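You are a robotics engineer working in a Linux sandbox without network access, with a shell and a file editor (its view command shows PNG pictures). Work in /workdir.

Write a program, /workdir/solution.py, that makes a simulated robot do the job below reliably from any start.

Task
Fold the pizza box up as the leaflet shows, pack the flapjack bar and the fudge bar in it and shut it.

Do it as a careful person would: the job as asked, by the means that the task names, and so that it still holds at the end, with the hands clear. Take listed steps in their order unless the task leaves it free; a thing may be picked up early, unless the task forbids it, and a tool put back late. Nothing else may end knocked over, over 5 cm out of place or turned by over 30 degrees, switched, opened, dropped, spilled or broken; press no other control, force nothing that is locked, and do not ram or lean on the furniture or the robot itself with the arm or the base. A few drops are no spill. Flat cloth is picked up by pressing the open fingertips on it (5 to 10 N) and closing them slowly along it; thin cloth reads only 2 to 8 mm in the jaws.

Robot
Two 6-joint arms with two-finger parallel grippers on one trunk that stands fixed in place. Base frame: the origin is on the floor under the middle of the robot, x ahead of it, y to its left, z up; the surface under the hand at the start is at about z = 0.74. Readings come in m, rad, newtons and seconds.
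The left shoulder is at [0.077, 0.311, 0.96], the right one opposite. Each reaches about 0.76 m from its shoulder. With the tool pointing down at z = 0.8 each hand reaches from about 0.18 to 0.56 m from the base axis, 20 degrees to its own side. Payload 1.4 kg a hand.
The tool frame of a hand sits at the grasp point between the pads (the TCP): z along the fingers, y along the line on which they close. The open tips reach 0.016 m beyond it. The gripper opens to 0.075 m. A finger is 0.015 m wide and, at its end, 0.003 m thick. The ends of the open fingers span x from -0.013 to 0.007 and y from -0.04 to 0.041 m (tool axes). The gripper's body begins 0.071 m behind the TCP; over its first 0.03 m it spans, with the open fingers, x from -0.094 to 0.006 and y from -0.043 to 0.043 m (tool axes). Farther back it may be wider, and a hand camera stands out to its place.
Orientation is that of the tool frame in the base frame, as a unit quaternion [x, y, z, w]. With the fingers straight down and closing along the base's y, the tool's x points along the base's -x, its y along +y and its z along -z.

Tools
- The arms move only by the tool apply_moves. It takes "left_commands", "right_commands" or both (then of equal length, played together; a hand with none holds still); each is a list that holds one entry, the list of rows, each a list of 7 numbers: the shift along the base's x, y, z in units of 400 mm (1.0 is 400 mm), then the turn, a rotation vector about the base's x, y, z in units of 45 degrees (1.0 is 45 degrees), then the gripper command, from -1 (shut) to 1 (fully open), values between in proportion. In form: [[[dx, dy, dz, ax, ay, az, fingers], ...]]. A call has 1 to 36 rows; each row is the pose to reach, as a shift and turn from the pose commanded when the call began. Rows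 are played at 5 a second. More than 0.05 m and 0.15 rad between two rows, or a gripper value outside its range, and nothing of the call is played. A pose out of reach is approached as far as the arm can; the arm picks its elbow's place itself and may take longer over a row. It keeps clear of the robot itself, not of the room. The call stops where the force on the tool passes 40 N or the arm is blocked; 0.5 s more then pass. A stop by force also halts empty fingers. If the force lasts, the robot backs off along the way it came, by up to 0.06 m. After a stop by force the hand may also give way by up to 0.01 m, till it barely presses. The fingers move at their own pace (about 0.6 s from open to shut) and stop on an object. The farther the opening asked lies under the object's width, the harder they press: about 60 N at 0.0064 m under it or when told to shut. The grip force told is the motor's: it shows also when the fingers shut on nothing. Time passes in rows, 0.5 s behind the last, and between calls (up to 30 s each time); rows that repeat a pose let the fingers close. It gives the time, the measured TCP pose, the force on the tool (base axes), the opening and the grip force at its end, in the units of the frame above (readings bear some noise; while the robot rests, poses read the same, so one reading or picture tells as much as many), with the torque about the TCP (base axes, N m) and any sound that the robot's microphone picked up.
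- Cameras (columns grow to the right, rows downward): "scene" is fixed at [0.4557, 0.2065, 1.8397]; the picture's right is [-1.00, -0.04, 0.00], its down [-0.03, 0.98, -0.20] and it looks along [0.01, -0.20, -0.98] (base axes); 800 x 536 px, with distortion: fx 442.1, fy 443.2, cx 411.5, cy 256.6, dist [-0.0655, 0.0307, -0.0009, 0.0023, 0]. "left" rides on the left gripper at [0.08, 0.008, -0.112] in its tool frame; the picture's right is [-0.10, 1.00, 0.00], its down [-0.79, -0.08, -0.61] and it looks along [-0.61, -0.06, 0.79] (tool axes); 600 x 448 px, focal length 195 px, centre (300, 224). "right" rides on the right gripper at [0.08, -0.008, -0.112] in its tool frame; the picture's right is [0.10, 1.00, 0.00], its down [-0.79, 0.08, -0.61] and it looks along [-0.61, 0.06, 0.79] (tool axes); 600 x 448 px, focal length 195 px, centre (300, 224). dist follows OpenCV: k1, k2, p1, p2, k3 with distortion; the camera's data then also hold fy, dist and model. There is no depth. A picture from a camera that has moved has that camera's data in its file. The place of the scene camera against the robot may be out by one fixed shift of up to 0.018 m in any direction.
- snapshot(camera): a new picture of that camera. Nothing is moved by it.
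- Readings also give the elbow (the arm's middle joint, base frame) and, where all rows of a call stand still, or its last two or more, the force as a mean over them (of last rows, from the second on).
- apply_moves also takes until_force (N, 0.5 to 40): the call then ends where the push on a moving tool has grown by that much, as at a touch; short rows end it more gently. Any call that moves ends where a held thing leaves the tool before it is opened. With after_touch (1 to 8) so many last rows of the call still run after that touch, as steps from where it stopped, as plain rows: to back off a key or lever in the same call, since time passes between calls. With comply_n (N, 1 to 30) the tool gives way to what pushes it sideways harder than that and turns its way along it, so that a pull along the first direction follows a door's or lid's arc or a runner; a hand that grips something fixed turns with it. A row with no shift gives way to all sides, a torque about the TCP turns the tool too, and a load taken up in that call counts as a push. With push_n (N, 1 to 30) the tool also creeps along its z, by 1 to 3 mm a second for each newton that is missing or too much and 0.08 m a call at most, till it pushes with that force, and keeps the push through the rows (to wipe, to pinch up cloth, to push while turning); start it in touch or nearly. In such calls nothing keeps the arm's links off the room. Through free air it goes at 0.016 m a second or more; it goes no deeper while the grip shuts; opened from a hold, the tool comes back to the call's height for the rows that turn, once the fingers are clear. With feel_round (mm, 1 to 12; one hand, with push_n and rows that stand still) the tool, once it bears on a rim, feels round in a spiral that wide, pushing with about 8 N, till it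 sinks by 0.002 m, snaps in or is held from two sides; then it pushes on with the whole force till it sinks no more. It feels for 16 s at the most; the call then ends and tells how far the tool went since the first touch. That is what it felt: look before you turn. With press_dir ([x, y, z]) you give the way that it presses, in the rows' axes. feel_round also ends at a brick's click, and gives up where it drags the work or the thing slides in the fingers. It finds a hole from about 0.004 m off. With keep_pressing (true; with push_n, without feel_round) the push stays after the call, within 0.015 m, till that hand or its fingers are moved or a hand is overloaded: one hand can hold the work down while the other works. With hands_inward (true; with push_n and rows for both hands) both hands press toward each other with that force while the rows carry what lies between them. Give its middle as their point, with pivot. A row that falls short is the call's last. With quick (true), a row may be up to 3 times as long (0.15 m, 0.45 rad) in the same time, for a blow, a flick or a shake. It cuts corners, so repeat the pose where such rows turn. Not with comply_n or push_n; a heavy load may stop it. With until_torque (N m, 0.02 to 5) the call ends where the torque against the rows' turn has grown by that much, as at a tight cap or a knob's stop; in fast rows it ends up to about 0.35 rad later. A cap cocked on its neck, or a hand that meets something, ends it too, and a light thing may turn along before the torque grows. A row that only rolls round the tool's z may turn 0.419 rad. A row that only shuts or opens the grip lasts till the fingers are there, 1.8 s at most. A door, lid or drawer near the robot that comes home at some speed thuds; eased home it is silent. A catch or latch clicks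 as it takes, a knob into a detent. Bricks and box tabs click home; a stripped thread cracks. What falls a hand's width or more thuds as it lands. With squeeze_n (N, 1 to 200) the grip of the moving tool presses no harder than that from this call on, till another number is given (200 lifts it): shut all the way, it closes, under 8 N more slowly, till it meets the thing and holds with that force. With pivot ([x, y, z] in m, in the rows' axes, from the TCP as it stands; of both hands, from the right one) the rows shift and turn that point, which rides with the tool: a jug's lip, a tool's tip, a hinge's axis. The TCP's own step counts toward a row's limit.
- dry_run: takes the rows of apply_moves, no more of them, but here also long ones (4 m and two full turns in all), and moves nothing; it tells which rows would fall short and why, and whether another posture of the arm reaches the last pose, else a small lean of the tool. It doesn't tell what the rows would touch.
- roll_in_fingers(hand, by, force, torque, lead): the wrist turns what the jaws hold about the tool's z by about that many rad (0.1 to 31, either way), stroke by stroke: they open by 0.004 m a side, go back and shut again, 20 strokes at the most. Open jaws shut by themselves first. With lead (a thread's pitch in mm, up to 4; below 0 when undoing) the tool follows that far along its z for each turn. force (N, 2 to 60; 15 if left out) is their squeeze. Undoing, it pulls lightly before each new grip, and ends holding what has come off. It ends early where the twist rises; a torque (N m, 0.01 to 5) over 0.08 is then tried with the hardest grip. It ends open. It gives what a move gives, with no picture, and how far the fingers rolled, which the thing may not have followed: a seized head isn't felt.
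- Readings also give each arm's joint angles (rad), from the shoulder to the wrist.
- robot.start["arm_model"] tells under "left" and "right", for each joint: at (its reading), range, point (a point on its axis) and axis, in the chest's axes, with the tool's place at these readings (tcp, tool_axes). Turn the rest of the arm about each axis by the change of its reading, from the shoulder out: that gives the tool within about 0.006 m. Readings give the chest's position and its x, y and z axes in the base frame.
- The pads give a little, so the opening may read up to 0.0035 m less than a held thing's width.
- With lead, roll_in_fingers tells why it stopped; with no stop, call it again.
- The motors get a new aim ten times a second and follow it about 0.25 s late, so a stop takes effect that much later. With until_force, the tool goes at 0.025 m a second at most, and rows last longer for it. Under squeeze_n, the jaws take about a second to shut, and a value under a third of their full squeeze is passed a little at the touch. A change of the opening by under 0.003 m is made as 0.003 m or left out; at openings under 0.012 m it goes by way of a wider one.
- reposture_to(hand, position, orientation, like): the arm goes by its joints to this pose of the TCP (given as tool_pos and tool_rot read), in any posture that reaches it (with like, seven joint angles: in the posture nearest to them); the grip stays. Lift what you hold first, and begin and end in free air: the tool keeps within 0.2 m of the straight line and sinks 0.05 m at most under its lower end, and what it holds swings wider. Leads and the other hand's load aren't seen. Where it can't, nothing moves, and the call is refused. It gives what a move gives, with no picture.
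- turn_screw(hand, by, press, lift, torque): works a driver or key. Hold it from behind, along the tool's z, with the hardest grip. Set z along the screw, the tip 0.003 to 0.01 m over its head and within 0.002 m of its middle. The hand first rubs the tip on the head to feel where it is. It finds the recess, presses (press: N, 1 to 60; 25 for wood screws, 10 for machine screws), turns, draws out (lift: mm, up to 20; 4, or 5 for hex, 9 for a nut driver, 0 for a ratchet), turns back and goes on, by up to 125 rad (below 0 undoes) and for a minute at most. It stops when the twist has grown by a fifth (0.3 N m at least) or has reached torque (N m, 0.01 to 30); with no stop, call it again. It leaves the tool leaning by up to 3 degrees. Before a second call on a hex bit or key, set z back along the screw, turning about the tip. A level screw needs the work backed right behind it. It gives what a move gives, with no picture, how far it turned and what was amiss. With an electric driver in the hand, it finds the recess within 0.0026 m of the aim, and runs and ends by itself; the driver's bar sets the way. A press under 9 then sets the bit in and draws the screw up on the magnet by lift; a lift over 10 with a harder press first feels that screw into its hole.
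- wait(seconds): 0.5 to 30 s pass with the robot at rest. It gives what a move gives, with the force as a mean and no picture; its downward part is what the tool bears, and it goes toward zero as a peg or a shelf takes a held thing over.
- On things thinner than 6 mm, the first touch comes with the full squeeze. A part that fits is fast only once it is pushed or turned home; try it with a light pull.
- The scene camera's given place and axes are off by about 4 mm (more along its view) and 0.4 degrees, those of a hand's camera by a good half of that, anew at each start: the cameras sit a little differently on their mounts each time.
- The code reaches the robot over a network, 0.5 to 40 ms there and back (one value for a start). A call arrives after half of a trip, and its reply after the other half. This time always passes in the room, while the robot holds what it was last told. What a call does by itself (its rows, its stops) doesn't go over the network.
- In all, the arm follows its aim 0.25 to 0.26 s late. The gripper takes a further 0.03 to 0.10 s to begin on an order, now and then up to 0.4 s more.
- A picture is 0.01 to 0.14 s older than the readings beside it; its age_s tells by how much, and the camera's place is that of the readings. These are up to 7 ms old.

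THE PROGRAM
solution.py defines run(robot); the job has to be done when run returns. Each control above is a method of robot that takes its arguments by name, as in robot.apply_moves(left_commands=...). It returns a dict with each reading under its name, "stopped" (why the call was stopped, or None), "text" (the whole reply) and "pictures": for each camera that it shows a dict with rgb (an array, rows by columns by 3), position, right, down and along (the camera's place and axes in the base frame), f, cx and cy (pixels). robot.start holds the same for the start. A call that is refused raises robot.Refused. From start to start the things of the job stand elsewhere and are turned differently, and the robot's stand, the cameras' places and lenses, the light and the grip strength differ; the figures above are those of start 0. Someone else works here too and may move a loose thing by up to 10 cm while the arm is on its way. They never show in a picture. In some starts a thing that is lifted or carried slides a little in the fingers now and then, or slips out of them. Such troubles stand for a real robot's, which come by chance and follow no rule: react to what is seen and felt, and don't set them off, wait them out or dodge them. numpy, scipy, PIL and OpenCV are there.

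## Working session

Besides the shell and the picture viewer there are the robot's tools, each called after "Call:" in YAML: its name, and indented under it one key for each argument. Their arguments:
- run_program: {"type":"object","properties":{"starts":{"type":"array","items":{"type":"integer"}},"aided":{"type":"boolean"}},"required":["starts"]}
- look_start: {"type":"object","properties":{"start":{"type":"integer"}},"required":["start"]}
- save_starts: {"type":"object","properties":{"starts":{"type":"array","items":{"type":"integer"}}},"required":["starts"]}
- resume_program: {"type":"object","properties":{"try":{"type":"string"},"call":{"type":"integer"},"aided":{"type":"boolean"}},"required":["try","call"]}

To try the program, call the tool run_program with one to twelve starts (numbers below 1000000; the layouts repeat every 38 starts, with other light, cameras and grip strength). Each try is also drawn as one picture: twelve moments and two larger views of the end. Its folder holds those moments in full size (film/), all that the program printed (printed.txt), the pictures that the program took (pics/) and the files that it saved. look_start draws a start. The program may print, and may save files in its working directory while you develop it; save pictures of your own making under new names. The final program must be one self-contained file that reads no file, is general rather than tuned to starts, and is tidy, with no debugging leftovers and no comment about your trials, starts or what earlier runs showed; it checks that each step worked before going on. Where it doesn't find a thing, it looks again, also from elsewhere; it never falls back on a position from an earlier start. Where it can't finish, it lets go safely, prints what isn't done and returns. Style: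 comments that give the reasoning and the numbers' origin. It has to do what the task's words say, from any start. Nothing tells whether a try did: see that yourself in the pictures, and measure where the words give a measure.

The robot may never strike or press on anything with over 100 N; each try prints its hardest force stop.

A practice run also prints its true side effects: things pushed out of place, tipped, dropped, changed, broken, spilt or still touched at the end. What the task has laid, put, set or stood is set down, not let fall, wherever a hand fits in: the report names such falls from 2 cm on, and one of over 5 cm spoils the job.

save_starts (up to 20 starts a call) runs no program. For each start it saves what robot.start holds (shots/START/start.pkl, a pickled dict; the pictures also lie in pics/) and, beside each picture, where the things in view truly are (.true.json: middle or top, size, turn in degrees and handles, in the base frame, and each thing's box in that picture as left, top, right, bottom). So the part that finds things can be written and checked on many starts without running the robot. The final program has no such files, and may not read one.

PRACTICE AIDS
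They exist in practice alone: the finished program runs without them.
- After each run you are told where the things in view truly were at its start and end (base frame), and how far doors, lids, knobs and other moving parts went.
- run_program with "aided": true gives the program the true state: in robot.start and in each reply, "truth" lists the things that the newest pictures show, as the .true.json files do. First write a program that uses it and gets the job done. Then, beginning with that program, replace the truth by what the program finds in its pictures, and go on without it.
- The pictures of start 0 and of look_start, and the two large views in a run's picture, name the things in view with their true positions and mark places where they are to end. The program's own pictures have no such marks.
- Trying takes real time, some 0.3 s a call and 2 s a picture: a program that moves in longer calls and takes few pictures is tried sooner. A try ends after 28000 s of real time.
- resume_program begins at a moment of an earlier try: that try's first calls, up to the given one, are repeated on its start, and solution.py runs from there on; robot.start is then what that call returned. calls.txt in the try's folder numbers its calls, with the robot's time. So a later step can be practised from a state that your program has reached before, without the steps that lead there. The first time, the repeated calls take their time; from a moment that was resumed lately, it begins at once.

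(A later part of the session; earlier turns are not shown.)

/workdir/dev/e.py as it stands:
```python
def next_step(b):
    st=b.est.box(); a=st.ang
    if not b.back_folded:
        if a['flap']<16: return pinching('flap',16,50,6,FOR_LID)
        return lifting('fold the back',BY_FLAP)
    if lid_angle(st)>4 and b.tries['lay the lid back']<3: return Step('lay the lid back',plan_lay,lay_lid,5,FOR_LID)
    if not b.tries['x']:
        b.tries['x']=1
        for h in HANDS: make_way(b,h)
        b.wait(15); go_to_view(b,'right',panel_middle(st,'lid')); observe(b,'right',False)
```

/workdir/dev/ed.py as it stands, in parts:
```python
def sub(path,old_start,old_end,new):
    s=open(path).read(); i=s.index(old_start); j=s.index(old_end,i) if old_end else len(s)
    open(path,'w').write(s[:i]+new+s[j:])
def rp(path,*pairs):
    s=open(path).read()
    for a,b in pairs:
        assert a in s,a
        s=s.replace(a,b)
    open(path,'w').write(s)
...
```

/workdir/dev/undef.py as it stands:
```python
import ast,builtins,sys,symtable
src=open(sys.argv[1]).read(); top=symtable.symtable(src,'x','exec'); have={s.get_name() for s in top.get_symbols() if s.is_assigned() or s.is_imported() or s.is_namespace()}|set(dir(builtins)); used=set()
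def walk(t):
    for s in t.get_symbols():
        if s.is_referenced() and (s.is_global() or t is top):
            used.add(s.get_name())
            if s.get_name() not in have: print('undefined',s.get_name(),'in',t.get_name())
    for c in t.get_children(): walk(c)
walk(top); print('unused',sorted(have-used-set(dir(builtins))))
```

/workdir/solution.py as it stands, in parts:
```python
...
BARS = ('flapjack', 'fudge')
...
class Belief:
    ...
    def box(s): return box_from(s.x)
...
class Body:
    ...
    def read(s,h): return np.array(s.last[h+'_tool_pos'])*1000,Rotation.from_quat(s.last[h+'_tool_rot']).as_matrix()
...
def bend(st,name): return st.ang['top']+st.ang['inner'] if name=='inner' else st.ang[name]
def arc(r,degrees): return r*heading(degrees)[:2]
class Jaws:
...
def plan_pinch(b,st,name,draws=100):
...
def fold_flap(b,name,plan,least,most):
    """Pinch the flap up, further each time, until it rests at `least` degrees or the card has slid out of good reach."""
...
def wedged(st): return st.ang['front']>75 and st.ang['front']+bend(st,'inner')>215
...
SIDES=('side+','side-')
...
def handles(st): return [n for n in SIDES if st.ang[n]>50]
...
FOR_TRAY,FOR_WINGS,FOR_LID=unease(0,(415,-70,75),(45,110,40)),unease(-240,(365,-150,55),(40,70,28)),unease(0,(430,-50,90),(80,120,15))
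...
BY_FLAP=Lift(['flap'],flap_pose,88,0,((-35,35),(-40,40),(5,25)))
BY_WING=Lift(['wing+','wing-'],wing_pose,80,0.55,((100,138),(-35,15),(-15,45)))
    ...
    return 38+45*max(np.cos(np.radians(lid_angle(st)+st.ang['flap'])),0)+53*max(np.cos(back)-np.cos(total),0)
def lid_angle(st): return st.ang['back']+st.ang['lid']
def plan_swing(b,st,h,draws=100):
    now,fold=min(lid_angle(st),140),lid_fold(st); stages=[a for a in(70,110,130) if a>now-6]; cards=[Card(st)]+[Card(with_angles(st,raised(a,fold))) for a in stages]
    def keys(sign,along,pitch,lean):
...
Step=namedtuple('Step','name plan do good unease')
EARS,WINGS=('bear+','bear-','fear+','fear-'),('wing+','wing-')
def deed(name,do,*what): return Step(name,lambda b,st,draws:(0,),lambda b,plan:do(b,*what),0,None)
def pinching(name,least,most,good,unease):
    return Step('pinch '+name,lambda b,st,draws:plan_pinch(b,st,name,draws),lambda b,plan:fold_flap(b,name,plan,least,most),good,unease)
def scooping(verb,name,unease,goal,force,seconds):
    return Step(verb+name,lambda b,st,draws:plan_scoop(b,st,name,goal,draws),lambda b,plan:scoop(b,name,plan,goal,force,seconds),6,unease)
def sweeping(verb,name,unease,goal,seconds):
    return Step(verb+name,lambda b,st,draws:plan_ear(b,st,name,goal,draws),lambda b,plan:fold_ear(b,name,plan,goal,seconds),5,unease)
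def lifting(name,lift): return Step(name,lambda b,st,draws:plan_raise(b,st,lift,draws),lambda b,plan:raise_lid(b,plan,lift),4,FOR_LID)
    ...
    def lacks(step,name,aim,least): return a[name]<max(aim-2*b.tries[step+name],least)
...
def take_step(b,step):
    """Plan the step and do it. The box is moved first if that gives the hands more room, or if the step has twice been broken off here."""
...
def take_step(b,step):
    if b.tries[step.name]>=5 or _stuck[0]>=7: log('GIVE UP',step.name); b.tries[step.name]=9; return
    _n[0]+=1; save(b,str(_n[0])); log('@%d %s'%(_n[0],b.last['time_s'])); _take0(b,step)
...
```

```bash
cd /workdir && cat src/g_place.py src/i_bars.py; cat dev/dbg.py; cat dev/mk.sh dev/sum.sh dev/step.sh dev/ed.py
```

```text
# ---------------------------------------------------------------- moving the box about
SIDES=('side+','side-')
def wall_pose(st,name,h,sign,along,pitch,slant,w=30,up=0):
    """The jaws astride a standing wall, 17 mm down from its top."""
    a=st.ang[name]; return Jaws(st,name,h,sign,along,pitch).pose(0,arc(36,a)+[0,up],a-90+slant,w)
def handles(st): return [n for n in SIDES if st.ang[n]>50]
def plan_shift(b,st,goal,draws=100):
    """The best grip on a side wall for the way to the goal, or for as much of it as one grip can do."""
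    here=place_of(st); best=(-np.inf,)
    for part in(1,0.7,0.45,0.25):
        states=[st,placed(st,here+way(here,goal)*part)]; cards=[Card(s) for s in states]
        def score(name,*how):
            keys=[(wall_pose(s,name,*how,up=up),c,(name,)) for up in(0,45) for s,c in zip(states,cards)]
            return rate(b,how[0],keys)-0.05*abs(how[3])-0.25*abs(how[4])-0.03*abs(how[2])
        value,how=search(score,handles(st),list(HANDS),[1,-1],(-55,55),(-45,45),(-15,20),draws=2*draws)
        best=max(best,(min(value,3)+part,how,part),key=lambda f:f[0])
        if value>3: break
    return best
def drag(b,h,start,end,press,above=14):
    """Come down from `above`, and slide the fingertips along with this press. Returns how far they went."""
    shift=follow(b,h,[start.but(Z*above)],step=14); push=(0.55*unit(end.point()-start.point())-Z)*press
    down=start.but(shift*0.7,f=-Z*press); b.go(h,down,down,step=6); before=b.here(h).point(start.at); rep(b,h,'on')
    last=end.but(shift*0.7,f=push); b.go(h,down.but(f=push),last,last,step=12); behind=(end.point()-b.here(h).point(end.at))*[1,1,0]
    if 8<np.linalg.norm(behind)<35: b.go(h,*[last.but(behind)]*2,step=8)
    moved=b.here(h).point(start.at)-before; rep(b,h,'dragged')
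    b.go(h,b.here(h).but(Z*5,w=0),b.here(h).but(Z*60,w=0),step=14); return moved
def plan_slide(b,st,goal,draws=100):
    """The flat blank is slid by the middle of its area, 65 mm behind the middle of the floor, so that it hardly turns."""
    there=placed(st,[*goal[:2],place_of(st)[2]]); cards=[Card(st),Card(there)]
    def score(h,u,v,*lean):
        keys=[(hold_pose(s,h,u,v,0,*lean,up=up),c,('base','back')) for up in(0,50) for s,c in zip((st,there),cards)]
        return rate(b,h,keys)-0.05*np.hypot(*lean[:2])-0.01*abs(lean[2])-0.1*np.hypot(u+65,v)
    return *search(score,list(HANDS),(-120,0),(-50,50),(-20,45),(-30,30),(-100,100),draws=2*draws),there
def slide_blank(b,goal):
    value,(h,u,v,*lean),there=plan_slide(b,b.est.box(),goal); log('slide',I(place_of(b.est.box())),'->',I(goal),'%.0f'%value,h,I([u,v,*lean]))
    if value<-8: raise Stuck('no hand can slide the blank')
    make_way(b,OTHER[h]); b.travel(h,hold_pose(b.est.box(),h,u,v,0,*lean,up=60)); st=observe(b,h)
    b.outcomes=({},); moved=drag(b,h,*(hold_pose(s,h,u,v,0,*lean) for s in(st,there)),9)
    b.est.locate(place_of(st)+moved*[1,1,0],12); review(b,h)
def shift_box(b,goal):
    """Slide the box to the goal by a side wall."""
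    if not handles(b.est.box()): return slide_blank(b,goal)
    for _ in range(4):
        st=b.est.box()
        if np.linalg.norm(way(place_of(st),goal)*[1,1,3])<20: return
        value,how,part=plan_shift(b,st,goal); h=how[1]; log('shift',I(place_of(st)),'->',I(goal),fmt((value,how)),how[0],part)
        if value<-8: raise Stuck('no hand can take the box by a wall')
        make_way(b,OTHER[h]); let_go(b,h); b.travel(h,wall_pose(st,*how,w=45,up=45))
        st=observe(b,h); here=place_of(st); change=way(here,goal)*part; grasp=wall_pose(st,*how); shut=grasp.but(w=0)
        b.go(h,wall_pose(st,*how,w=45,up=45),grasp,step=14,free=True); b.play({h:between(grasp,shut,4)+[shut]*3},squeeze_n=12); rep(b,h,'grasp')
        states=[placed(st,here+change*t) for t in np.linspace(0,1,int(np.linalg.norm(change*[1,1,4])/14)+2)]
        b.outcomes=({},); arrived=b.play({h:[wall_pose(s,*how,w=0,up=4) for s in states]+[wall_pose(states[-1],*how,w=0)]*2}); rep(b,h,'there')
        end=states[-1] if arrived else min(states,key=lambda s:np.linalg.norm(wall_pose(s,*how).tcp-b.here(h).tcp))
        b.go(h,wall_pose(end,*how,w=30),wall_pose(end,*how,w=45,up=45),step=12,squeeze_n=200,again=1,carry_on=True)
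        b.est.locate(place_of(end),7); review(b,h)
def rim_points(st):
    """Points along all edges of the card, in the box's own frame."""
    F=frames(st.ang); return np.array([F[NAMES[int(i)]][1]+F[NAMES[int(i)]][0][:,:2]@(u,v) for i,u,v,_,_ in SAMP[::4]])
def elbow_room(b,points,place):
    """How far (mm) the card at this place keeps from the chest, the leaflet and each bar, and from hanging too far over the table's edge."""
    P=points@rot(Z,place[2]).T+[*place[:2],TABLE]; solid=beyond(P,b.room.solids()).min(0); edge=b.room.on_table(P)
    return np.r_[solid-[10,20,10,10][:len(solid)],edge.min()+65,edge[points[:,0]>-95].min()+25]
def find_place(b,st,step,now):
    """A place to which the box can be slid and where the step has more room than `now`. The likeliest places are tried first."""
    here=place_of(st); points=rim_points(st); tight=np.minimum(elbow_room(b,points,here)-3,0); best=(now+4,None); tried=[]
    places=PLACES if handles(st) else PLACES[PLACES[:,2]==60]*[1,1,0]+here*Z
    for place in places[np.argsort(step.unease(places)+(0.01 if handles(st) else 0.1)*np.linalg.norm((places-here)*[1,1,2],axis=1))]:
        if any(np.linalg.norm((place-p)*[1,1,2.5])<38 for p in tried+[here]) or elbow_room(b,points,place).min()<0: continue
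        if any((elbow_room(b,points,here+way(here,place)*t)<tight).any() for t in(0.5,0.25,0.75,0.12,0.37,0.62,0.87)): continue
        tried.append(place); best=max(best,(step.plan(b,placed(st,place),70)[0],place),key=lambda f:f[0])
        if best[0]>=step.good+3*(len(tried)<5) and best[1] is not None or len(tried)>=16: break
    log('  places',len(tried),'best %.0f'%best[0])
    return best[1]
PLACES=np.stack(np.meshgrid(np.arange(320,581,15.),np.arange(-230,71,15.),np.arange(15,126,7.5)),-1).reshape(-1,3)
def unease(u,middle,spread):
    """Ranks places by how far the box's point `u` along its length, and its heading, are from the middle of a region where the planners find most room."""
    def rank(places):
        a=np.radians(places[:,2]); return (((places+u*np.c_[np.cos(a),np.sin(a),0*a]-middle)/spread)**2).sum(1)
    return rank
FOR_TRAY,FOR_WINGS,FOR_LID=unease(0,(415,-70,75),(45,110,40)),unease(-240,(365,-150,55),(40,70,28)),unease(0,(430,-50,90),(80,120,15))
# ---------------------------------------------------------------- the bars
BALANCED=8
def bar_pose(place,floor,h,sign,along,pitch,slant,w,up=0):
    """The jaws across a bar that lies at (x, y, heading), the lower fingertip 3 mm above what it lies on."""
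    a=heading(place[2]); y=cross(Z,a)*sign; R=rot(a,slant)@rot(y,pitch)@np.array([cross(y,-Z),y,-Z]).T
    low=(SHUT[:,:3]@R[2]+SHUT[:,4]*BAR[1]/2*R[2,1]-SHUT[:,3]).min(); at=np.array([-2.,0,9])
    return Pt([*(place[:2]+a[:2]*along),floor+3-low+at@R[2]+up],R,w,at)
def in_box(st,place):
    """A place in the room as seen in the box's frame."""
    return np.array([*((np.array([*place[:2],0])-st.c)@st.R)[:2],place[2]-place_of(st)[2]])
def in_room(st,spot): return np.array([*(st.c+st.R@[*spot[:2],0])[:2],spot[2]+place_of(st)[2]])
def bar_rim(place,wider=0):
    """Points round a bar's outline at the table's height."""
    corners=np.array(rectangle(BAR[0],BAR[1]+2*wider)[0]); P=np.linspace(corners,np.roll(corners,1,0),5).reshape(-1,2)
    return np.c_[P,0*P[:,0]]@rot(Z,place[2]).T+[*place[:2],TABLE]
def bar_points(place):
    """Points 12 mm apart through the middle of a bar that lies on the table."""
    P=np.array([(u,v,BAR[2]/2) for u in np.linspace(-48,48,9) for v in(-18,-6,6,18)])
    return P@rot(Z,place[2]).T+[*place[:2],TABLE]
def to_walls(spot):
    """The least distance from a bar in the box to a wall; the rolled front takes 10 mm off the floor."""
    P=bar_rim(spot); return min(82-P[:,0].max(),87+P[:,0].min(),85-abs(P[:,1]).max())
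def free_slots(b):
    """Places for a bar, side by side with the other one, with 12 mm between them for a finger. 34 mm off the middle leaves as much room to the wall."""
    def free(spot): return all(beyond(bar_rim(spot,12),block([*p[:2],TABLE],p[2],BAR/2)).min()>0 for p in b.packed.values())
    slots=([(*arc(off,a)-[2,0],a+90) for off in(34,39,44)] for a in(0,90,180,270))
    return [spot for row in slots for spot in list(filter(free,row))[:1]]
def plan_bar(b,st,name,slot,draws=100):
    """The best grasp for taking a bar to this place in the box: (worth, clearance, hand, turn of the bar, grasp)."""
    card=Card(st); lies=np.array(b.room.bars[name],float); floor=TABLE+THICK
    def clearance(h,flip,*how):
        goal=in_room(st,slot)+[0,0,flip]; m=np.inf
        for pt,touch in((bar_pose(lies,TABLE,h,*how,OPEN),('base','lid','back')),(bar_pose(goal,floor,h,*how,60),('base',)),(bar_pose(goal,floor,h,*how,60,up=75),()),(bar_pose(lies,TABLE,h,*how,OPEN,up=40),())):
            m=min(m,b.spare(h,pt,card,touch,bar=name))
            if m<-15: break
        return m
    def score(h,flip,*how): return min(clearance(h,flip,*how),8)-0.04*abs(how[2])-0.3*abs(how[3])-0.15*abs(how[1])
    value,how=max((search(score,[h],[0,180],[1,-1],(-BALANCED,BALANCED),(-60,60),(-12,12),draws=draws) for h in HANDS),key=lambda f:f[0])
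    return value,clearance(*how),*how
def note_bar(b,name,place):
    """Book a bar as packed if it lies well inside the box and leaves room for the other one."""
    spot=in_box(b.est.box(),place); b.room.bars.pop(name,None); b.packed[name]=spot
    if not b.locked or to_walls(spot)<5 or len(b.packed)<2 and not free_slots(b): del b.packed[name]; b.room.bars[name]=place
def seek_bar(b,name):
    """Look for a bar with the scene camera, then with a hand's camera where it was last."""
    for g in HANDS: make_way(b,g)
    def views():
        yield from scene_views(b)
        for place in filter(np.any,[b.room.bars.get(name,0),place_of(b.est.box())]):
            h=min(HANDS,key=lambda h:abs(shoulder(h)[1]-place[1])); go_to_view(b,h,np.array([*place[:2],TABLE])); yield b.look(h); make_way(b,h)
    for vw in views():
        score,*place=find_bar(vw,name); log('seek',name,'%.2f'%score,I(place),tbar(name))
        if score>0.42: return note_bar(b,name,place)
    raise Stuck('the %s bar was not found'%name)
def draw_poses(place,h,along,bearing,far,low,*lean):
    """Shut fingers 5 mm behind a bar's far side, their tips `low` above the table, and the same after a pull of `far` mm. `along` counts toward the shoulder."""
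    p=np.array([*place[:2],TABLE]); a,n=(v*np.sign(v@(p-shoulder(h))) for v in(heading(place[2]),heading(place[2]+90))); R=leaning(h,p,*lean)
    L=(SHUT[:,:3]-TIP)@R.T; r=SHUT[:,3]; z=low-(L[:,2]-r).min(); behind=(r-L@n)[z+L[:,2]-r<BAR[2]].max()+BAR[1]/2+5
    return [Pt(p-a*along+n*behind+Z*z-rot(Z,bearing)@n*d,R,0) for d in(0,far)]
def plan_draw(b,st,name,draws=100):
    """A bar pulled a little toward its near end swings into line with the arm, which suits the grasp."""
    card=Card(st); lies=np.array(b.room.bars[name],float); rim=(rim_points(st)@st.R.T+st.c)*[1,1,0]+Z*TABLE; middle=np.array([*lies[:2],TABLE])
    def score(h,along,bearing,far,low,*lean):
        start,end=draw_poses(lies,h,along,bearing,far,low,*lean); m=min(b.spare(h,pt,card,(),bar=name) for pt in(start,end,start.but(Z*30)))
        if m>-15: m=min(m,*(b.spare(h,start.but((end.tcp-start.tcp)*t),card,(),bar=name) for t in(0.25,0.5,0.75)))
        if m<-15: return m
        P=middle+np.outer([0.25,0.5,0.75],end.tcp-start.tcp); free=min(cdist(P,rim).min(),beyond(P,b.room.solids(name)).min(),b.room.on_table(P).min())-62
        return min(m,6)+0.3*min(free,0)-0.08*np.linalg.norm((P[-1]-shoulder(h))[:2])-0.2*abs(along-7)-0.06*abs(bearing)-0.5*low+48
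    return max((search(score,[h],(-10,35),(-30,30),(60,140),(0,8),(15,62),(-35,35),(-112,112),draws=3*draws) for h in HANDS),key=lambda f:f[0])
def draw_bar(b,name):
    """Hook a bar that is too far off for any grasp, and pull it nearer."""
    value,(h,*how)=plan_draw(b,b.est.box(),name); log('draw %.0f'%value,h,I(how)); make_way(b,OTHER[h]); let_go(b,h)
    b.travel(h,draw_poses(b.room.bars[name],h,*how)[0].but(Z*45))
    if sight_bar(b,h,name): b.room.bars[name]+=drag(b,h,*draw_poses(b.room.bars[name],h,*how),1.5,24)*[0.7,0.7,0]; b.outcomes=({},); seek_bar(b,name)
def sight_bar(b,h,name):
    """Measure the bar's place from the hand above it; a faint match will do where the bar was expected. False if it has been moved, so that the plan no longer holds.
    A view flatter than 20 degrees tells nothing of the distance."""
    vw=b.look(h); score,*place=find_bar(vw,name); lies=np.array(b.room.bars[name],float); log('bar %.2f'%score,I(place),I(lies),tbar(name))
    change=way(lies,place); change[2]=(change[2]+90)%180-90; sight=unit([*lies[:2],TABLE]-vw.p); ahead=unit(sight*[1,1,0])
    vague=ahead*(change@ahead)*ramp(sight[2],-0.75,-0.35); off=np.linalg.norm((change-0.7*vague)*[1,1,2])
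    if score<(0.2 if off<25 else 0.42) or off>30 and sight[2]>-0.6: seek_bar(b,name); return False
    b.room.bars[name]=lies+change-vague
    return off<30
def carry_bar(b,name,h,how,goal,floor,lift):
    """Take a bar across its width with 5 N, which leaves no dent, lift it this high and set it down at goal(). If the way is barred, it is put back."""
    make_way(b,OTHER[h]); let_go(b,h); lies=np.array(b.room.bars[name],float); boxed=floor>TABLE
    def pick(w,**k): return bar_pose(lies,TABLE,h,*how,w,**k)
    def put(w,**k): return bar_pose(goal(),floor,h,*how,w,**k)
    def held(): return abs(b.width(h)-BAR[1])<7
    def carry(*pts,step=14): return b.go(h,*(pt.but(grip=30) for pt in pts),step=step) and held()
    b.travel(h,pick(OPEN,up=50))
    if not sight_bar(b,h,name): return
    lies=b.room.bars[name]
    shift=follow(b,h,[pick(OPEN,up=25)],step=14); follow(b,h,[pick(OPEN)],shift*0.8,step=10); rep(b,h,'down')
    b.go(h,pick(54),step=5); b.go(h,*[pick(48).but(grip=30)]*6,squeeze_n=5); rep(b,h,'grip'); del b.room.bars[name]
    b.cargo[h]=(bar_points(lies)-pick(48).tcp)@pick(48).R; trail=[pick(48,up=lift)]
    try:
        lack,pts=b.route(h,put(48,up=95 if boxed else lift),trail[0]) if lift>1 else (0,[put(48,up=lift)]); log('lack %.0f'%lack)
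        if lack>-8 and held() and carry(*trail) and carry(*(trail:=trail+pts)[1:],step=22):
            if boxed: observe(b,h)
            carry(*(put(48,up=z) for z in((75,12) if boxed else (min(lift,12),))),*[put(48,up=-3)]*2,step=10); rep(b,h,'set')
    except Stuck as why: log('carry:',why)
    if held() and b.here(h).point(b.aim[h].at)[2]>TABLE+30:
        nearest=int(np.argmin([np.linalg.norm(pt.tcp-b.aim[h].tcp) for pt in trail]))
        b.outcomes=({},); carry(*trail[nearest::-1],*[pick(48,up=-3)]*2); rep(b,h,'back')
    b.cargo={}; b.go(h,*[b.aim[h].but(w=max(b.width(h),60))]*2,step=12,squeeze_n=200,again=1,carry_on=True)
    b.go(h,b.aim[h].but(Z*max(TABLE+(95 if boxed else 65)-b.aim[h].point()[2],0)),step=12,again=1,carry_on=True); b.room.bars[name]=lies
    vw=b.look(h); b.est.see(vw); score,*place=find_bar(b.est.view(h,vw.pic,vw.tool),name); log('bar %.2f'%score,I(way(goal(),place)),tbar(name))
    if score>0.42 and (boxed or unit([*place[:2],TABLE]-vw.p)[2]<-0.6): note_bar(b,name,place)
    else: seek_bar(b,name)
def bar_reach(b,name,place,h,how,card,*ups): return min(b.spare(h,bar_pose(place,TABLE,h,*how,OPEN,up),card,('base','lid','back'),bar=name) for up in ups)
def grasps(b,name,card,end):
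    """The best grasp of a bar where it lies, no further than `end` off its middle, for each hand and either way round: (clearance, hand, grasp)."""
    lies=np.array(b.room.bars[name],float)
    for h in HANDS:
        for sign in(1,-1):
            def score(*how): return min(bar_reach(b,name,lies,h,how,card,0,40),7)-0.3*abs(how[3])-2*abs(how[1])/end
            how=search(score,[sign],(-end,end),(-62,62),(-10,10),draws=120)[1]; yield bar_reach(b,name,lies,h,how,card,0,40),h,how
def plan_move(b,name,worth,height,later):
    """The place on the table that `worth` likes best, with 25 mm beside the bar for the fingers and within reach when the card stands as in `later`: (least clearance, hand, place, grasp).
    A bar that only slides may be taken near its end."""
    card=Card(b.est.box()); lies=np.array(b.room.bars[name],float); others=b.room.solids(name); found=[(-np.inf,-np.inf,None,None,None)]
    def free(P): return min(beyond(P,others).min(),card.gaps(P).min())
    def clearance(h,goal,how):
        m=min(free(bar_rim(goal,25))-4,b.room.on_table(bar_rim(goal)).min()-20)
        if not height: m=min(m,*(free(bar_rim(lies+(goal-lies)*t)) for t in(0.25,0.5,0.75)))
        for place,state,ups in((goal,later,(0,40)),(lies,card,(0,40)),((lies+goal)/2,card,(height,))):
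            if m>-15: m=min(m,bar_reach(b,name,place,h,how,state,*ups))
        return m
    for room,h,(sign,along,pitch,slant) in grasps(b,name,card,BALANCED if height else 44):
        def move(far,az,turned,pitch): return np.array([*(shoulder(h)+far*heading(az))[:2],lies[2]+turned]),(sign,along,pitch,slant)
        def score(*x): goal,how=move(*x); return min(clearance(h,goal,how),7)+worth(h,goal)-0.02*abs(how[2])-0.01*np.linalg.norm(goal-lies)
        if room<-4: continue
        value,x=search(score,(380,690),(-35,20) if h=='left' else (-20,35),(-90,90),(pitch-4,pitch+4) if room<12 else (max(pitch-45,-60),min(pitch+45,60)),draws=600); goal,how=move(*x)
        found.append((value-0.3*abs(slant),clearance(h,goal,how),h,goal,how))
    return max(found,key=lambda f:f[0])[1:]
def in_the_way(place):
    """How far a bar reaches into the two circles that the tray and the lid sweep at the places that suit the arms best."""
    return max(0,*(r-np.linalg.norm(bar_rim(place)[:,:2]-c,axis=1).min() for c,r in(((440,-30),250),((330,-300),220))))
def clear_bar(b,name):
    """While the blank is flat, see that a bar lies out of the way of the folding, and where a hand can take it past the folded box. It is set on a bare part of the table."""
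    for g in HANDS: make_way(b,g)
    lies=b.room.bars[name]; own=block([*lies[:2],TABLE],lies[2],BAR/2+20); later=Card(State([440,-20,TABLE],rot(Z,88),{**ROLLED,'back':22,'flap':60,**dict.fromkeys(EARS+WINGS,90)})); reach=max(room for room,_,_ in grasps(b,name,later,BALANCED))
    if reach>2 and in_the_way(lies)<35: return b.cleared.add(name)
    vw=b.look('scene'); bare=colours(vw)['table']
    def worth(h,place):
        P=np.r_[bar_rim(place,25),bar_rim(place,-10)]; share=np.maximum(lookup(vw,bare,P),beyond(P,own)[:,0]<=0).mean()
        return 30*min(share-0.9,0)-0.15*in_the_way(place)-0.06*max(np.linalg.norm((shoulder(h)-[*place[:2],0])[:2])-600,0)
    room,h,goal,how=plan_move(b,name,worth,30,later); log('clear %.0f'%room,h,I(lies),'%.0f/%.0f'%(in_the_way(lies),reach),*(h and (I(goal),'%.0f'%in_the_way(goal),I(how)) or()))
    if room>-1 and worth(h,goal)+min(room,3)>min(reach,3)-0.15*in_the_way(lies)+2: carry_bar(b,name,h,how,lambda:goal,TABLE,30)
    elif not(reach<-1 and room<=-1 and fetch_bar(b,name)): b.cleared.add(name)
def fetch_bar(b,name):
    """Bring a bar that is too far off for a grasp at its middle nearer to a shoulder, and into line with the arm. False if it is as well placed as can be."""
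    def worth(h,place):
        arm=np.array([*place[:2],960])-shoulder(h); return -0.08*max(np.linalg.norm(arm),540)-4*abs(heading(place[2]+90)@unit(arm))
    card=Card(b.est.box()); room,h,goal,how=plan_move(b,name,worth,0,card); log('tow %.0f'%room,*(h and (h,I(goal),I(how)) or()))
    if room>-2 and worth(h,goal)>worth(h,b.room.bars[name])+2: carry_bar(b,name,h,how,lambda:goal,TABLE,1)
    elif max(reach for reach,_,_ in grasps(b,name,card,BALANCED))<0: draw_bar(b,name)
    else: return False
    return True
def pack_bar(b,name):
    """Put a bar into the box, at a place that leaves a good one for the other bar."""
    st=b.est.box(); plans=[]
    for slot in free_slots(b):
        value,*plan=plan_bar(b,st,name,slot); opposite=(-4-slot[0],-slot[1],slot[2])
        later=min([plan_bar(b,st,n,opposite,60)[0] for n in b.room.bars if n!=name],default=0); plans.append((value+0.7*max(min(later,3),-10),slot,*plan))
    _,slot,room,h,flip,*how=max(plans,key=lambda f:f[0]); log('pack',I([p[0] for p in plans]),I(slot),'%.0f'%room,h,I(how))
    if room<0 and b.tries['pack the '+name]<4 and fetch_bar(b,name): return
    if room<-8: raise Stuck('no hand can take the %s bar to the box'%name)
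    carry_bar(b,name,h,how,lambda:in_room(b.est.box(),slot)+[0,0,flip],TABLE+THICK,45)
import pickle,builtins,os,time
np.set_printoptions(suppress=True,linewidth=200,precision=1)
TRUE={'front':'front wall','top':'wall top','inner':'inner wall','back':'back wall','lid':'lid','flap':'lid flap','side+':'right side','side-':'left side','fear+':'right front ear','fear-':'left front ear','bear+':'right back ear','bear-':'left back ear','wing+':'right lid wing','wing-':'left lid wing'}
_f=open('out.txt','w')
_stuck=[0]
def log(*a): _stuck[0]+=a[:1]==('STUCK',); builtins.print(*a,file=_f,flush=True)
def I(v): return ','.join('%.0f'%x for x in np.ravel(v)).replace('-0','0')
def I1(v): return ','.join('%.1f'%x for x in np.ravel(v))
def fmt(r): return '%.0f:'%r[0]+','.join(x[0] if isinstance(x,str) else I(x) for x in r[1])
def tdict(r): return {t['name'].replace('pizza box ',''):t for t in r.get('truth',[])}
def tang(r):
    T=tdict(r); return {n:T[m]['now'] for n,m in TRUE.items() if m in T}
def truth_state(r):
    T=tdict(r)
    if 'pizza box' not in T: return None
    c=np.array(T['pizza box']['centre'])*1000; a=T['pizza box']['yaw']-90
    st=State([c[0],c[1],740],rot(Z,a),tang(r)); st.tilt=T['pizza box']['tilt']
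    A=[];Bq=[]
    for n in('front','back','side+','side-'):
        if TRUE[n] in T: A.append([*PANELS[n][1],0]); Bq.append(np.array(T[TRUE[n]]['pivot'])*1000)
    if len(A)>=3 and st.tilt<1:
        A=np.array(A+[[0,0,0]]);Bq=np.array(Bq+[c]); a=A[:,0]+1j*A[:,1]; b=Bq[:,0]+1j*Bq[:,1]
        th=np.angle(((b-b.mean())*np.conj(a-a.mean())).sum()); cc=b.mean()-a.mean()*np.exp(1j*th)
        st.c[:2]=cc.real,cc.imag; st.R=turn([0,0,th])
    return st
_was={}; _shot=[None]; _cnt=[0]; _priors=[]
def tell(r): _shot[0]=r; _priors.clear()
def tstr(r):
    st=truth_state(r); out=[]
    for k,v in tang(r).items():
        if abs(v-_was.get(k,0))>=1.5: out.append('%s=%.0f'%(k,v)); _was[k]=v
    if st:
        B=np.r_[st.c[:2],azimuth(st.R[:,0])]
        if (abs(B-_was.get('B',0))>[4,4,2]).any(): out.append('B'+I(B)); _was['B']=B
        if st.tilt: out.append('TILT%s'%st.tilt)
    return ' '.join(out)
def rep(b,h,tag='',at=None):
    st=b.est.box(); me=b.here(h); aim=b.aim[h]; at=aim.at if at is None else at
    loc=lambda p:(p-st.c)@st.R
    log('   ',tag,h[0],I(loc(me.point(at))),'e',I(loc(me.point(at))-loc(aim.point(at)) if getattr(b,'err_t',0)!=b.last['time_s'] else -b.err@st.R),'F',I(np.array(b.last[h+'_force'])@st.R),'w%.0f/%.0f'%(b.width(h),b.last[h+'_finger_force']),'|',tstr(b.last))
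def draw(st,vw,sc=1):
    im=cv2.resize(vw.pic['rgb'][...,::-1],None,fx=sc,fy=sc); A=measure(st,vw,st.frames(),3)
    if A is None: return im
    E,q,n,idx,sil,ppm,d,good=A
    for qq,s,g in zip(q,sil,good): cv2.circle(im,tuple(int(x) for x in (qq+0.5)*sc),1,((255,0,0) if s else (255,255,0)) if g else (0,0,255),-1)
    return im
_STD=('head pan','stops so far','stopped in row','time_s','left_','right_','chest','right joints','left joints')
_note0=Body.note
def _note(s):
    _note0(s)
    x=[l for l in s.last['text'].split('\n') if not l.startswith(_STD)]
    if x or s.last['stopped']: log('   !!',(s.last['stopped'] or '').replace('the force on the tool passed its','').replace('; the commanded p','|')[11:(170 if 'blocked' in (s.last['stopped'] or '') else 62)],[l.replace('hand out of reach, approached as far as the arm can','OOR')[:130] for l in x] or '')
Body.note=_note
_see0=Belief.see
def _see(s,vw,*a,**k):
    _priors.append((s.x.copy(),s.P.copy(),a,k)); return _see0(s,vw,*a,**k)
Belief.see=_see
def record(b,vw,seen):
    _cnt[0]+=1; st=b.est.box(); T=truth_state(_shot[0]); bad=[]
    vw.p,vw.R=b.est.camera(vw.name,vw.pic,vw.tool,b.est.x)
    if T:
        d=way(place_of(T),place_of(st))
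        if (abs(d)>[9,9,2]).any(): bad.append('B'+I(d))
    bad+=['%s:%.0f~%.0f'%(n,st.ang[n],b.est.doubt(n)) for n,a in tang(_shot[0]).items() if abs(st.ang[n]-a)>(4.5 if n not in('top','inner') else 12)]
    im=draw(st,vw); cv2.putText(im,'v%d'%_cnt[0],(250,16),0,0.55,(0,255,255),1); cv2.imwrite('v%03d_%s.jpg'%(_cnt[0],vw.name),im,[1,80])
    pickle.dump((vw.name,{**vw.pic,'rgb':cv2.imencode('.png',vw.pic['rgb'])[1],'grey':cv2.imencode('.png',(vw.grey*255).astype(np.uint8))[1],'edge':b.room.edge},vw.tool,[(x,P.astype(np.float32),a,k) for x,P,a,k in _priors[:3]],T and(place_of(T),T.ang)),open('v%03d.pkl'%_cnt[0],'wb'))
    log('  v%d%s'%(_cnt[0],vw.name[0]),{True:'',False:'FAIL',None:'none'}[seen],'%.2f/%d'%(getattr(vw,'share',0),getattr(vw,'count',0)),tstr(_shot[0]) if T else '~'+bstr(st),'ERR '+' '.join(bad) if bad else '')
_bel={}
def bstr(st):
    out=[]
    for k,v in st.ang.items():
        if abs(v-_bel.get(k,0))>=2.5: out.append('%s=%.0f'%(k,v)); _bel[k]=v
    if (abs(place_of(st)-_bel.get('B',0))>[5,5,2]).any(): out.append('B'+I(place_of(st))); _bel['B']=place_of(st)
    return ' '.join(out)
_n=[0]
def told(b,step,plan):
    log('#%s'%step.name,fmt(plan) if len(plan)>1 and plan[1] else plan[0],'hold '+I(plan[2]) if len(plan)>2 and plan[2] else '','t%.0f cpu%.0f'%(b.last['time_s'],time.process_time()))
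_take0=take_step
def take_step(b,step):
    if b.tries[step.name]>=5 or _stuck[0]>=7: log('GIVE UP',step.name); b.tries[step.name]=9; return
    _n[0]+=1; save(b,str(_n[0])); log('@%d %s'%(_n[0],b.last['time_s'])); _take0(b,step)
def save(b,name):
    d={k:v for k,v in b.__dict__.items() if k not in('robot','last','vw')}; est=d.pop('est'); aim=d.pop('aim'); d['room']=d['room'].__dict__
    pickle.dump((d,est.__dict__,{h:a.__dict__ for h,a in aim.items()}),open('ck_%s.pkl'%name,'wb'))
def load(robot,path):
    b=Body.__new__(Body); d,e,aim=pickle.load(open(path,'rb')); b.outcomes=(); b.cargo={}; b.checked=False; b.cleared=set(); b.setbacks=Counter(); b.overloads=0; b.back_folded=False; b.__dict__.update(d); b.robot=robot; b.last=robot.start
    r=Room.__new__(Room); r.keep_out=[]; r.__dict__.update(b.room); b.room=r
    b.est=Belief.__new__(Belief); b.est.__dict__.update(e); b.aim={}
    for h,a in aim.items(): b.aim[h]=Pt.__new__(Pt); b.aim[h].__dict__.update(a)
    return b
def resume(robot,run,n):
    'run: folder name'
    global survey
    import glob
    b=load(robot,'/workdir/runs/%s/ck_%d.pkl'%(run,n)); survey=lambda b:None; _n[0]=n-1; return b
def tbar(name):
    t=tdict(_shot[0]).get(name+' bar'); return 'true '+I([*np.array(t['centre'])*1000,t['yaw'],t.get('tilt',0)]) if t else ''
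def auto(robot,*runs):
    'resume from the checkpoint whose time matches'
    import glob
    for d in sorted(sum((glob.glob('/workdir/runs/%s*'%r) for r in runs),[])):
        if not os.path.exists(d+'/out.txt') or os.path.samefile(d,'.'): continue
        m=[int(l[1:].split()[0]) for l in open(d+'/out.txt') if l[0]=='@' and abs(float(l.split()[1])-robot.start['time_s'])<0.15]
        if m: log('resumed',d,m[0]); return resume(robot,os.path.basename(d),m[0])
    raise SystemExit('no checkpoint')
def only(robot,runs,n=1,until=lambda b:False):
    'resume and do n steps'
    global next_step
    b=auto(robot,*runs); first=_n[0]; ns=next_step
    next_step=lambda b:None if _n[0]>=first+n or until(b) else ns(b)
    work(b)
cd /workdir; cat src/[a-y]_*.py dev/dbg.py dev/e.py > solution.py; python3 -c "import ast;ast.parse(open('solution.py').read())"
# brief: steps, troubles, wrong estimates
for d in runs/$1*; do echo == $d; grep -E '^#|STUCK|FAIL|GIVE|only|^shift|^slide|^draw|refind|TILT[5-9]|TILT[1-9][0-9]|blocked|OOR|click|seek' $d/out.txt | sed -E -e 's/ hold .* t/ t/' -e 's/ cpu.*//' -e 's/^(#[^:]*):([lr]),[^ ]*/\1\2/' -e "s/.*(left|right) OOR.*(other arm|body|posture|joint [0-9]).*/OOR \1 \2/" -e 's/^(shift .* -> [^ ]*) .*/\1/' -e 's/.*heard: (.*).\]/\1/' | awk '/FAIL|TILT/{if(++k>6)next} {print}' | head -90 | uniq -c | sed -E 's/^ *1 //; s/^ *([0-9]+) /\1x /' | cut -c1-${2:-80} | tr '\n' ';' | sed 's/  */ /g'; echo; tail -1 $d/printed.txt; done
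# sh dev/step.sh RUN PATTERN : the logs of all steps whose name matches
for n in $(grep -B8 "^#$2" runs/$1/out.txt | awk -v p="^#$2" '/^@/{n=substr($1,2)} $0~p{print n}'); do sh dev/sh.sh $1 $n $n ${3:-150} | grep -v '^  v[0-9]*[lr]  [0-9./]*  $' | grep -v '^  places\| only '; done
def sub(path,old_start,old_end,new):
    s=open(path).read(); i=s.index(old_start); j=s.index(old_end,i) if old_end else len(s)
    open(path,'w').write(s[:i]+new+s[j:])
def rp(path,*pairs):
    s=open(path).read()
    for a,b in pairs:
        assert a in s,a
        s=s.replace(a,b)
    open(path,'w').write(s)
A,B,C,T,D,R,M,W,F,G,H,I,J=('/workdir/src/%s.py'%n for n in'a_base b_box c_see c_tour d_est d_room e_move e_watch f_fold g_place h_lid i_bars j_job'.split())
```

```bash
cd /workdir && ls view | head -60; ls runs | tail -12; cat dev/leaf.py | head -30; sh dev/sum.sh 095 200
```

```text
a.jpg
a.png
m0.jpg
m1.jpg
m2.jpg
m3.jpg
tmpl.png
093_start51
093_start54
093_start55
093_start56
093_start57
093_start60
093_start61
093_start62
093_start63
094_start16
095_start16
095_start17
import pickle,cv2,numpy as np
st=pickle.load(open('shots/27/start.pkl','rb'))
im=st['pictures']['scene']['rgb'][:,:,::-1]
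print({k:v for k,v in st['pictures']['scene'].items() if k!='rgb'})
print({k:v for k,v in st['pictures']['left'].items() if k!='rgb'})
cv2.imwrite('view/a.png',cv2.resize(im[0:290,150:470],None,fx=4,fy=4,interpolation=cv2.INTER_CUBIC))
== runs/095_start16
#pinch flap 13r t28;#fold the back 12r t44;
The box is folded, packed and shut.
== runs/095_start17
#pinch flap 13r t29;#fold the back 12r t47;#lay the lid back 10r t88;
The box is folded, packed and shut.
```

```bash
cd /workdir && python3 dev/leaf.py && cat runs/095_start16/out.txt | cut -c1-170; cat runs/095_start17/out.txt | cut -c1-170
```

```text
{'position': array([0.5194, 0.4985, 1.5947]), 'right': array([-0.999 , -0.0448,  0.    ]), 'down': array([-0.0365,  0.8136, -0.5802]), 'along': array([ 0.026 , -0.5796, -0.8145]), 'f': 640.2, 'cx': 411.5, 'cy': 256.6, 'fy': 641.9, 'dist': array([-0.0655,  0.0307, -0.0009,  0.0023,  0.    ]), 'model': 'radial', 'age_s': 0.105}
{'position': array([0.2622, 0.2066, 1.0617]), 'right': array([0.0953, 0.9955, 0.0063]), 'down': array([ 0.7798, -0.0785,  0.6211]), 'along': array([ 0.6188, -0.0543, -0.7837]), 'f': 195.0, 'cx': 300.0, 'cy': 224.0, 'age_s': 0.11}
survey 1 blan 0.86 376,-148,68 leaf 2.04 679,-142,-8 flap 0.54 284,188,30 fudg 0.52 576,136,104
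  v1s none 0.82/78 B387,-144,68 ERR B-13,-5,0
  v2l  0.88/154  
  v3l  0.85/163  
  v4r  0.90/213  
  v5r  0.93/172  
edge 0,210
@1 28.3
#pinch flap 13:r,-1,-13,0  t28 cpu5
  v6r  0.92/138  
    catch r -337,-10,-1 e 1,3,0 F -3,-4,22 w48/15 | 
    d4 50,44,47 r -314,-12,-1 e 0,1,3 F -5,-3,21 w41/15 | flap=49
  v7r  0.90/108 flap=22 
@2 44.2
#fold the back 12:r,f,-1,0,-17,6 hold 38,13,0,14,-1,-2 t44 cpu8
  v8l  0.79/176  
    hold l 40,21,-5 e -1,7,-8 F -1,1,19 w0/40 | 
  v9r  0.91/80  
    down r -352,1,20 e 0,1,1 F 0,0,1 w46/0 | 
    in r -335,0,19 e 0,0,0 F -3,-1,-2 w37/0 | 
    grasp r -334,-1,20 e 1,0,1 F 0,-1,0 w3/13 | flap=42
    22 r -312,0,110 e 6,0,1 F -1,-4,-4 w3/11 | back=16 lid=10 flap=29
    44 r -264,3,180 e 2,3,-4 F 2,0,-7 w3/11 | back=37 flap=21
    66 r -191,3,231 e -3,3,-5 F -1,4,-7 w3/11 | back=58 flap=16
    88 r -101,2,253 e -4,2,-3 F -5,3,-7 w3/11 | back=81 lid=7 flap=9
    back r -336,3,21 e 1,3,2 F 5,2,3 w3/11 | back=3 lid=-3 flap=43
  v10r  0.91/77 back=6 flap=23 
  v11r  0.81/126  
survey 1 blan 0.94 508,-184,76 leaf 1.76 716,-248,-14 flap 0.53 348,104,84 fudg 0.53 584,196,96
  v1s none 0.92/91 B506,-183,76 
  v2l  0.89/144  
  v3l  0.86/115  
  v4r  0.95/242  
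  v5r  0.91/189  
edge 0,278
@1 29.3
#pinch flap 13:r,-1,-1,0  t29 cpu5
  v6r  0.77/146  
    catch r -336,2,-5 e 1,3,-3 F -5,-5,22 w49/16 | 
    d5 50,43,48 r -314,0,-4 e -2,1,0 F -2,-2,22 w41/11 | flap=46
  v7r  0.84/118 flap=21 
@2 46.6
#fold the back 12:r,f,-1,0,-20,6 hold 21,47,0,24,-3,95 t47 cpu7
  v8l  0.92/199  
    hold l 25,52,-3 e 4,5,-5 F 5,10,23 w0/43 | 
  v9r  0.80/100  
    down r -351,2,18 e 0,2,-1 F 2,2,2 w45/0 | 
    in r -333,0,16 e 2,0,-3 F -2,-1,0 w37/0 | 
    grasp r -333,0,19 e 3,1,-2 F -3,-3,0 w3/8 | flap=43 B505,-188,76
    22 r -316,0,107 e 2,1,-1 F -1,-4,-2 w3/8 | back=15 lid=11 flap=31
    44 r -267,1,180 e -1,1,-5 F -1,-5,-4 w3/8 | back=35 flap=23 B507,-192,76
    66 r -191,0,231 e -3,0,-5 F 1,-2,-3 w3/8 | back=58 flap=16
    88 r -100,-1,251 e -3,-1,-5 F -4,5,-9 w3/8 | back=83 lid=7 flap=8
    back r -341,0,21 e -4,0,2 F 1,2,2 w3/8 | back=2 lid=-1 flap=43
  v10r  0.80/92 back=6 flap=21 
@3 88.5
#lay the lid back 10:r,154,7,0,0,50 hold 21,47,0,24,-3,95 t88 cpu9
  v11r  0.87/165  
    laid r -246,8,2 e 0,1,-1 F 0,2,8 w0/45 | back=-0
  v12r  0.80/153  
  v13r  0.89/165  
```

View /workdir/view/a.png

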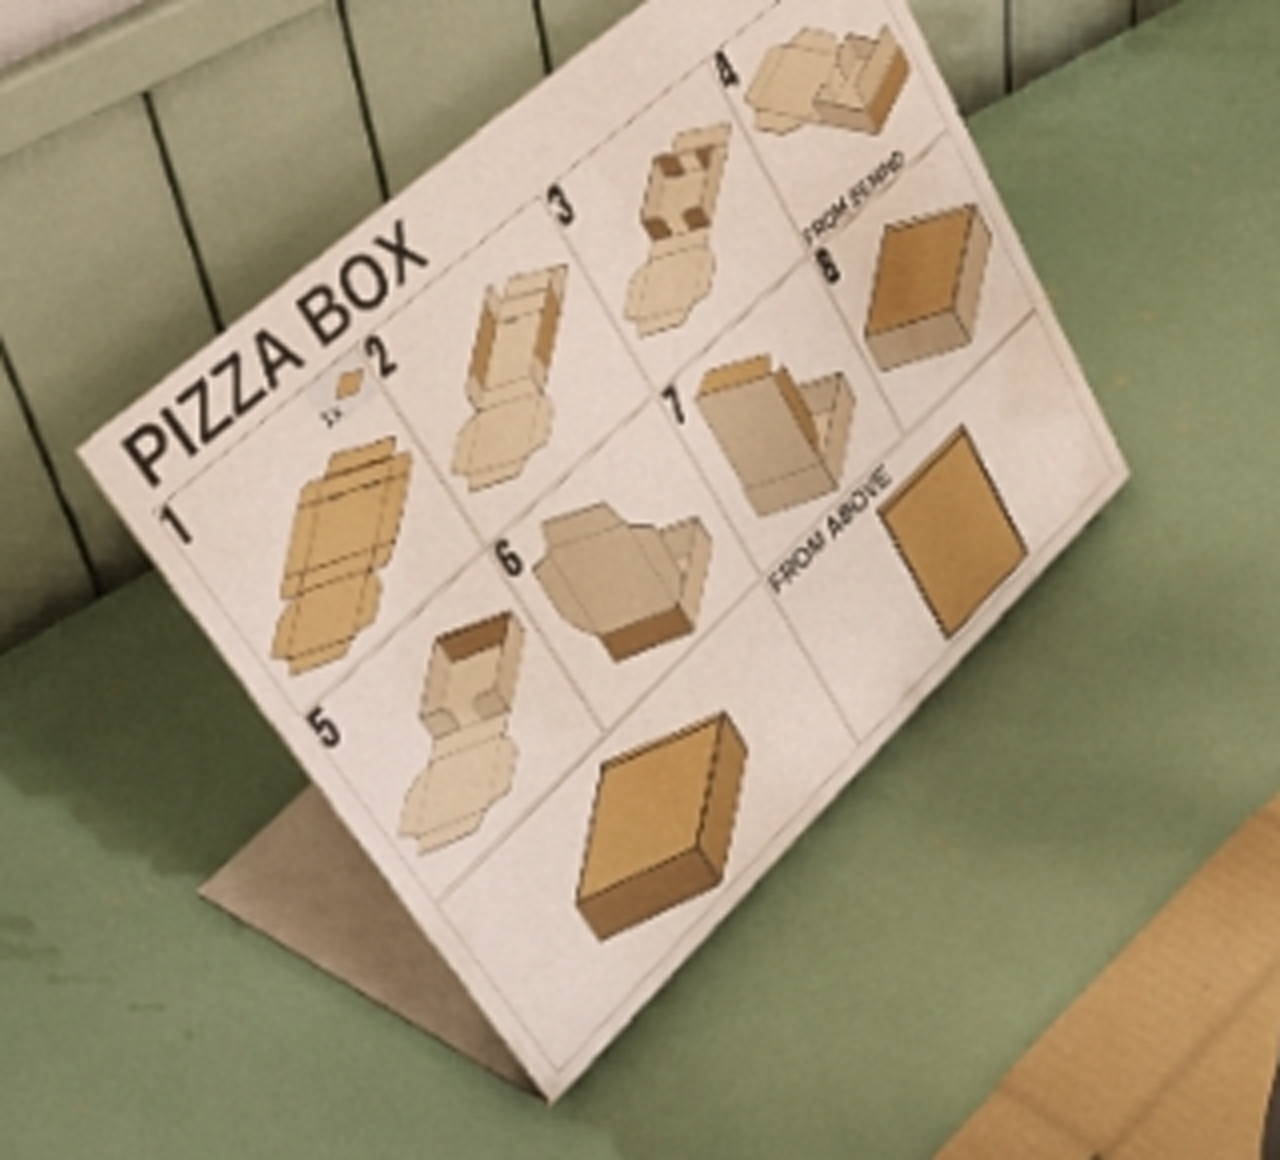

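```bash
cd /workdir && : > dev/e.py && python3 - <<'EOF'
exec(open('/workdir/dev/ed.py').read())
sub(J,"def pinching(","def scooping(",'''def pinching(verb,name,least,most,good,unease):
    return Step(verb+name,lambda b,st,draws:plan_pinch(b,st,name,draws),lambda b,plan:fold_flap(b,name,plan,least,most),good,unease)
''')
sub(J,"def next_step(","def take_step(",'''def lacks(b,verb,name,aim,least):
    """Whether a crease is short of its angle. The aim is eased by 2 degrees with each go, down to what will just do."""
    return b.est.box().ang[name]<max(aim-2*b.tries[verb+name],least)
def tray_step(b,st):
    """Pictures 2 to 5 of the leaflet: side walls, ears, front wall, inner wall."""
    a=st.ang
    if not handles(st):
        for n in sorted(b.room.bars,key=lambda n:-b.room.bars[n][1]):
            if n not in b.cleared and b.tries['clear away the '+n]<4: return deed('clear away the '+n,clear_bar,n)
        return pinching('pinch ',max(SIDES,key=lambda n:plan_pinch(b,st,n)[0]+a[n]-3*b.tries['pinch '+n]),66,145,0,FOR_TRAY)
    straight=[n for n in SIDES if max(a['fear'+n[-1]],a['bear'+n[-1]])<30]
    for n in straight:
        if lacks(b,'pinch ',n,66,55): return pinching('pinch ',n,66,145,6,FOR_TRAY)
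    for n in straight:
        if lacks(b,'crease ',n,83,76): return scooping('crease ',n,FOR_TRAY,147,24,4)
    for n in EARS:
        if lacks(b,'turn ',n,*((84,74) if n[0]=='b' else (76,70))): return sweeping('turn ',n,FOR_TRAY,*((160,4) if n[0]=='b' else (142,2)))
    if a['front']+bend(st,'inner')<21: return pinching('lift ','inner',21,70,3,FOR_TRAY)
    for n in SIDES:
        if not wedged(st) and lacks(b,'true ',n,84,79): return scooping('true ',n,FOR_TRAY,102,0,1)
    return Step('roll the front',plan_roll,roll_over,6,FOR_TRAY)
def lid_step(b,st):
    """Pictures 6 and 7 of the leaflet: the back wall, then the lid's wings and its flap."""
    if lid_height(st)>16 and b.tries['lay the lid back']<4: return Step('lay the lid back',plan_lay,lay_lid,3,FOR_LID)
    for n in EARS[:2]:
        if lacks(b,'true ',n,88,82): return sweeping('true ',n,FOR_TRAY,166,4)
    if not b.back_folded and b.tries['fold the back']<4:
        return pinching('lift ','flap',16,50,6,FOR_LID) if lacks(b,'lift ','flap',16,10) else lifting('fold the back',BY_FLAP)
    for n in WINGS:
        if lacks(b,'pinch ',n,66,55): return pinching('pinch ',n,66,145,6,FOR_WINGS)
    for n in WINGS:
        if lacks(b,'crease ',n,89,83): return scooping('crease ',n,FOR_WINGS,158,0,5)
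    if lacks(b,'pinch ','flap',48,40): return pinching('pinch ','flap',48,102,6,FOR_LID)
    return lifting('raise the lid',BY_WING)
def next_step(b):
    """The first thing that is still to be done."""
    st=b.est.box()
    if not b.locked: return tray_step(b,st)
    if not b.tries['raise the lid'] or lid_angle(st)<11: return lid_step(b,st)
    for n in BARS:
        if n not in b.room.bars and n not in b.packed: return deed('find the '+n,seek_bar,n)
        if n not in b.packed: return deed('pack the '+n,pack_bar,n)
    if lid_angle(st)<178 or st.ang['flap']<80: return Step('shut the lid',plan_shut,shut_lid,6,FOR_LID)
    if not b.checked: return deed('check the lid',check_lid)
''')
rp(H,("def lid_angle(st): return st.ang['back']+st.ang['lid']\n","def lid_angle(st): return st.ang['back']+st.ang['lid']\ndef lid_height(st): return (arc(53,st.ang['back'])+arc(173,lid_angle(st)))[1]\n"))
EOF
sh dev/mk.sh && python3 dev/undef.py solution.py
```

```text
unused ['I1', 'box_state', 'finger', 'only', 'run']
```

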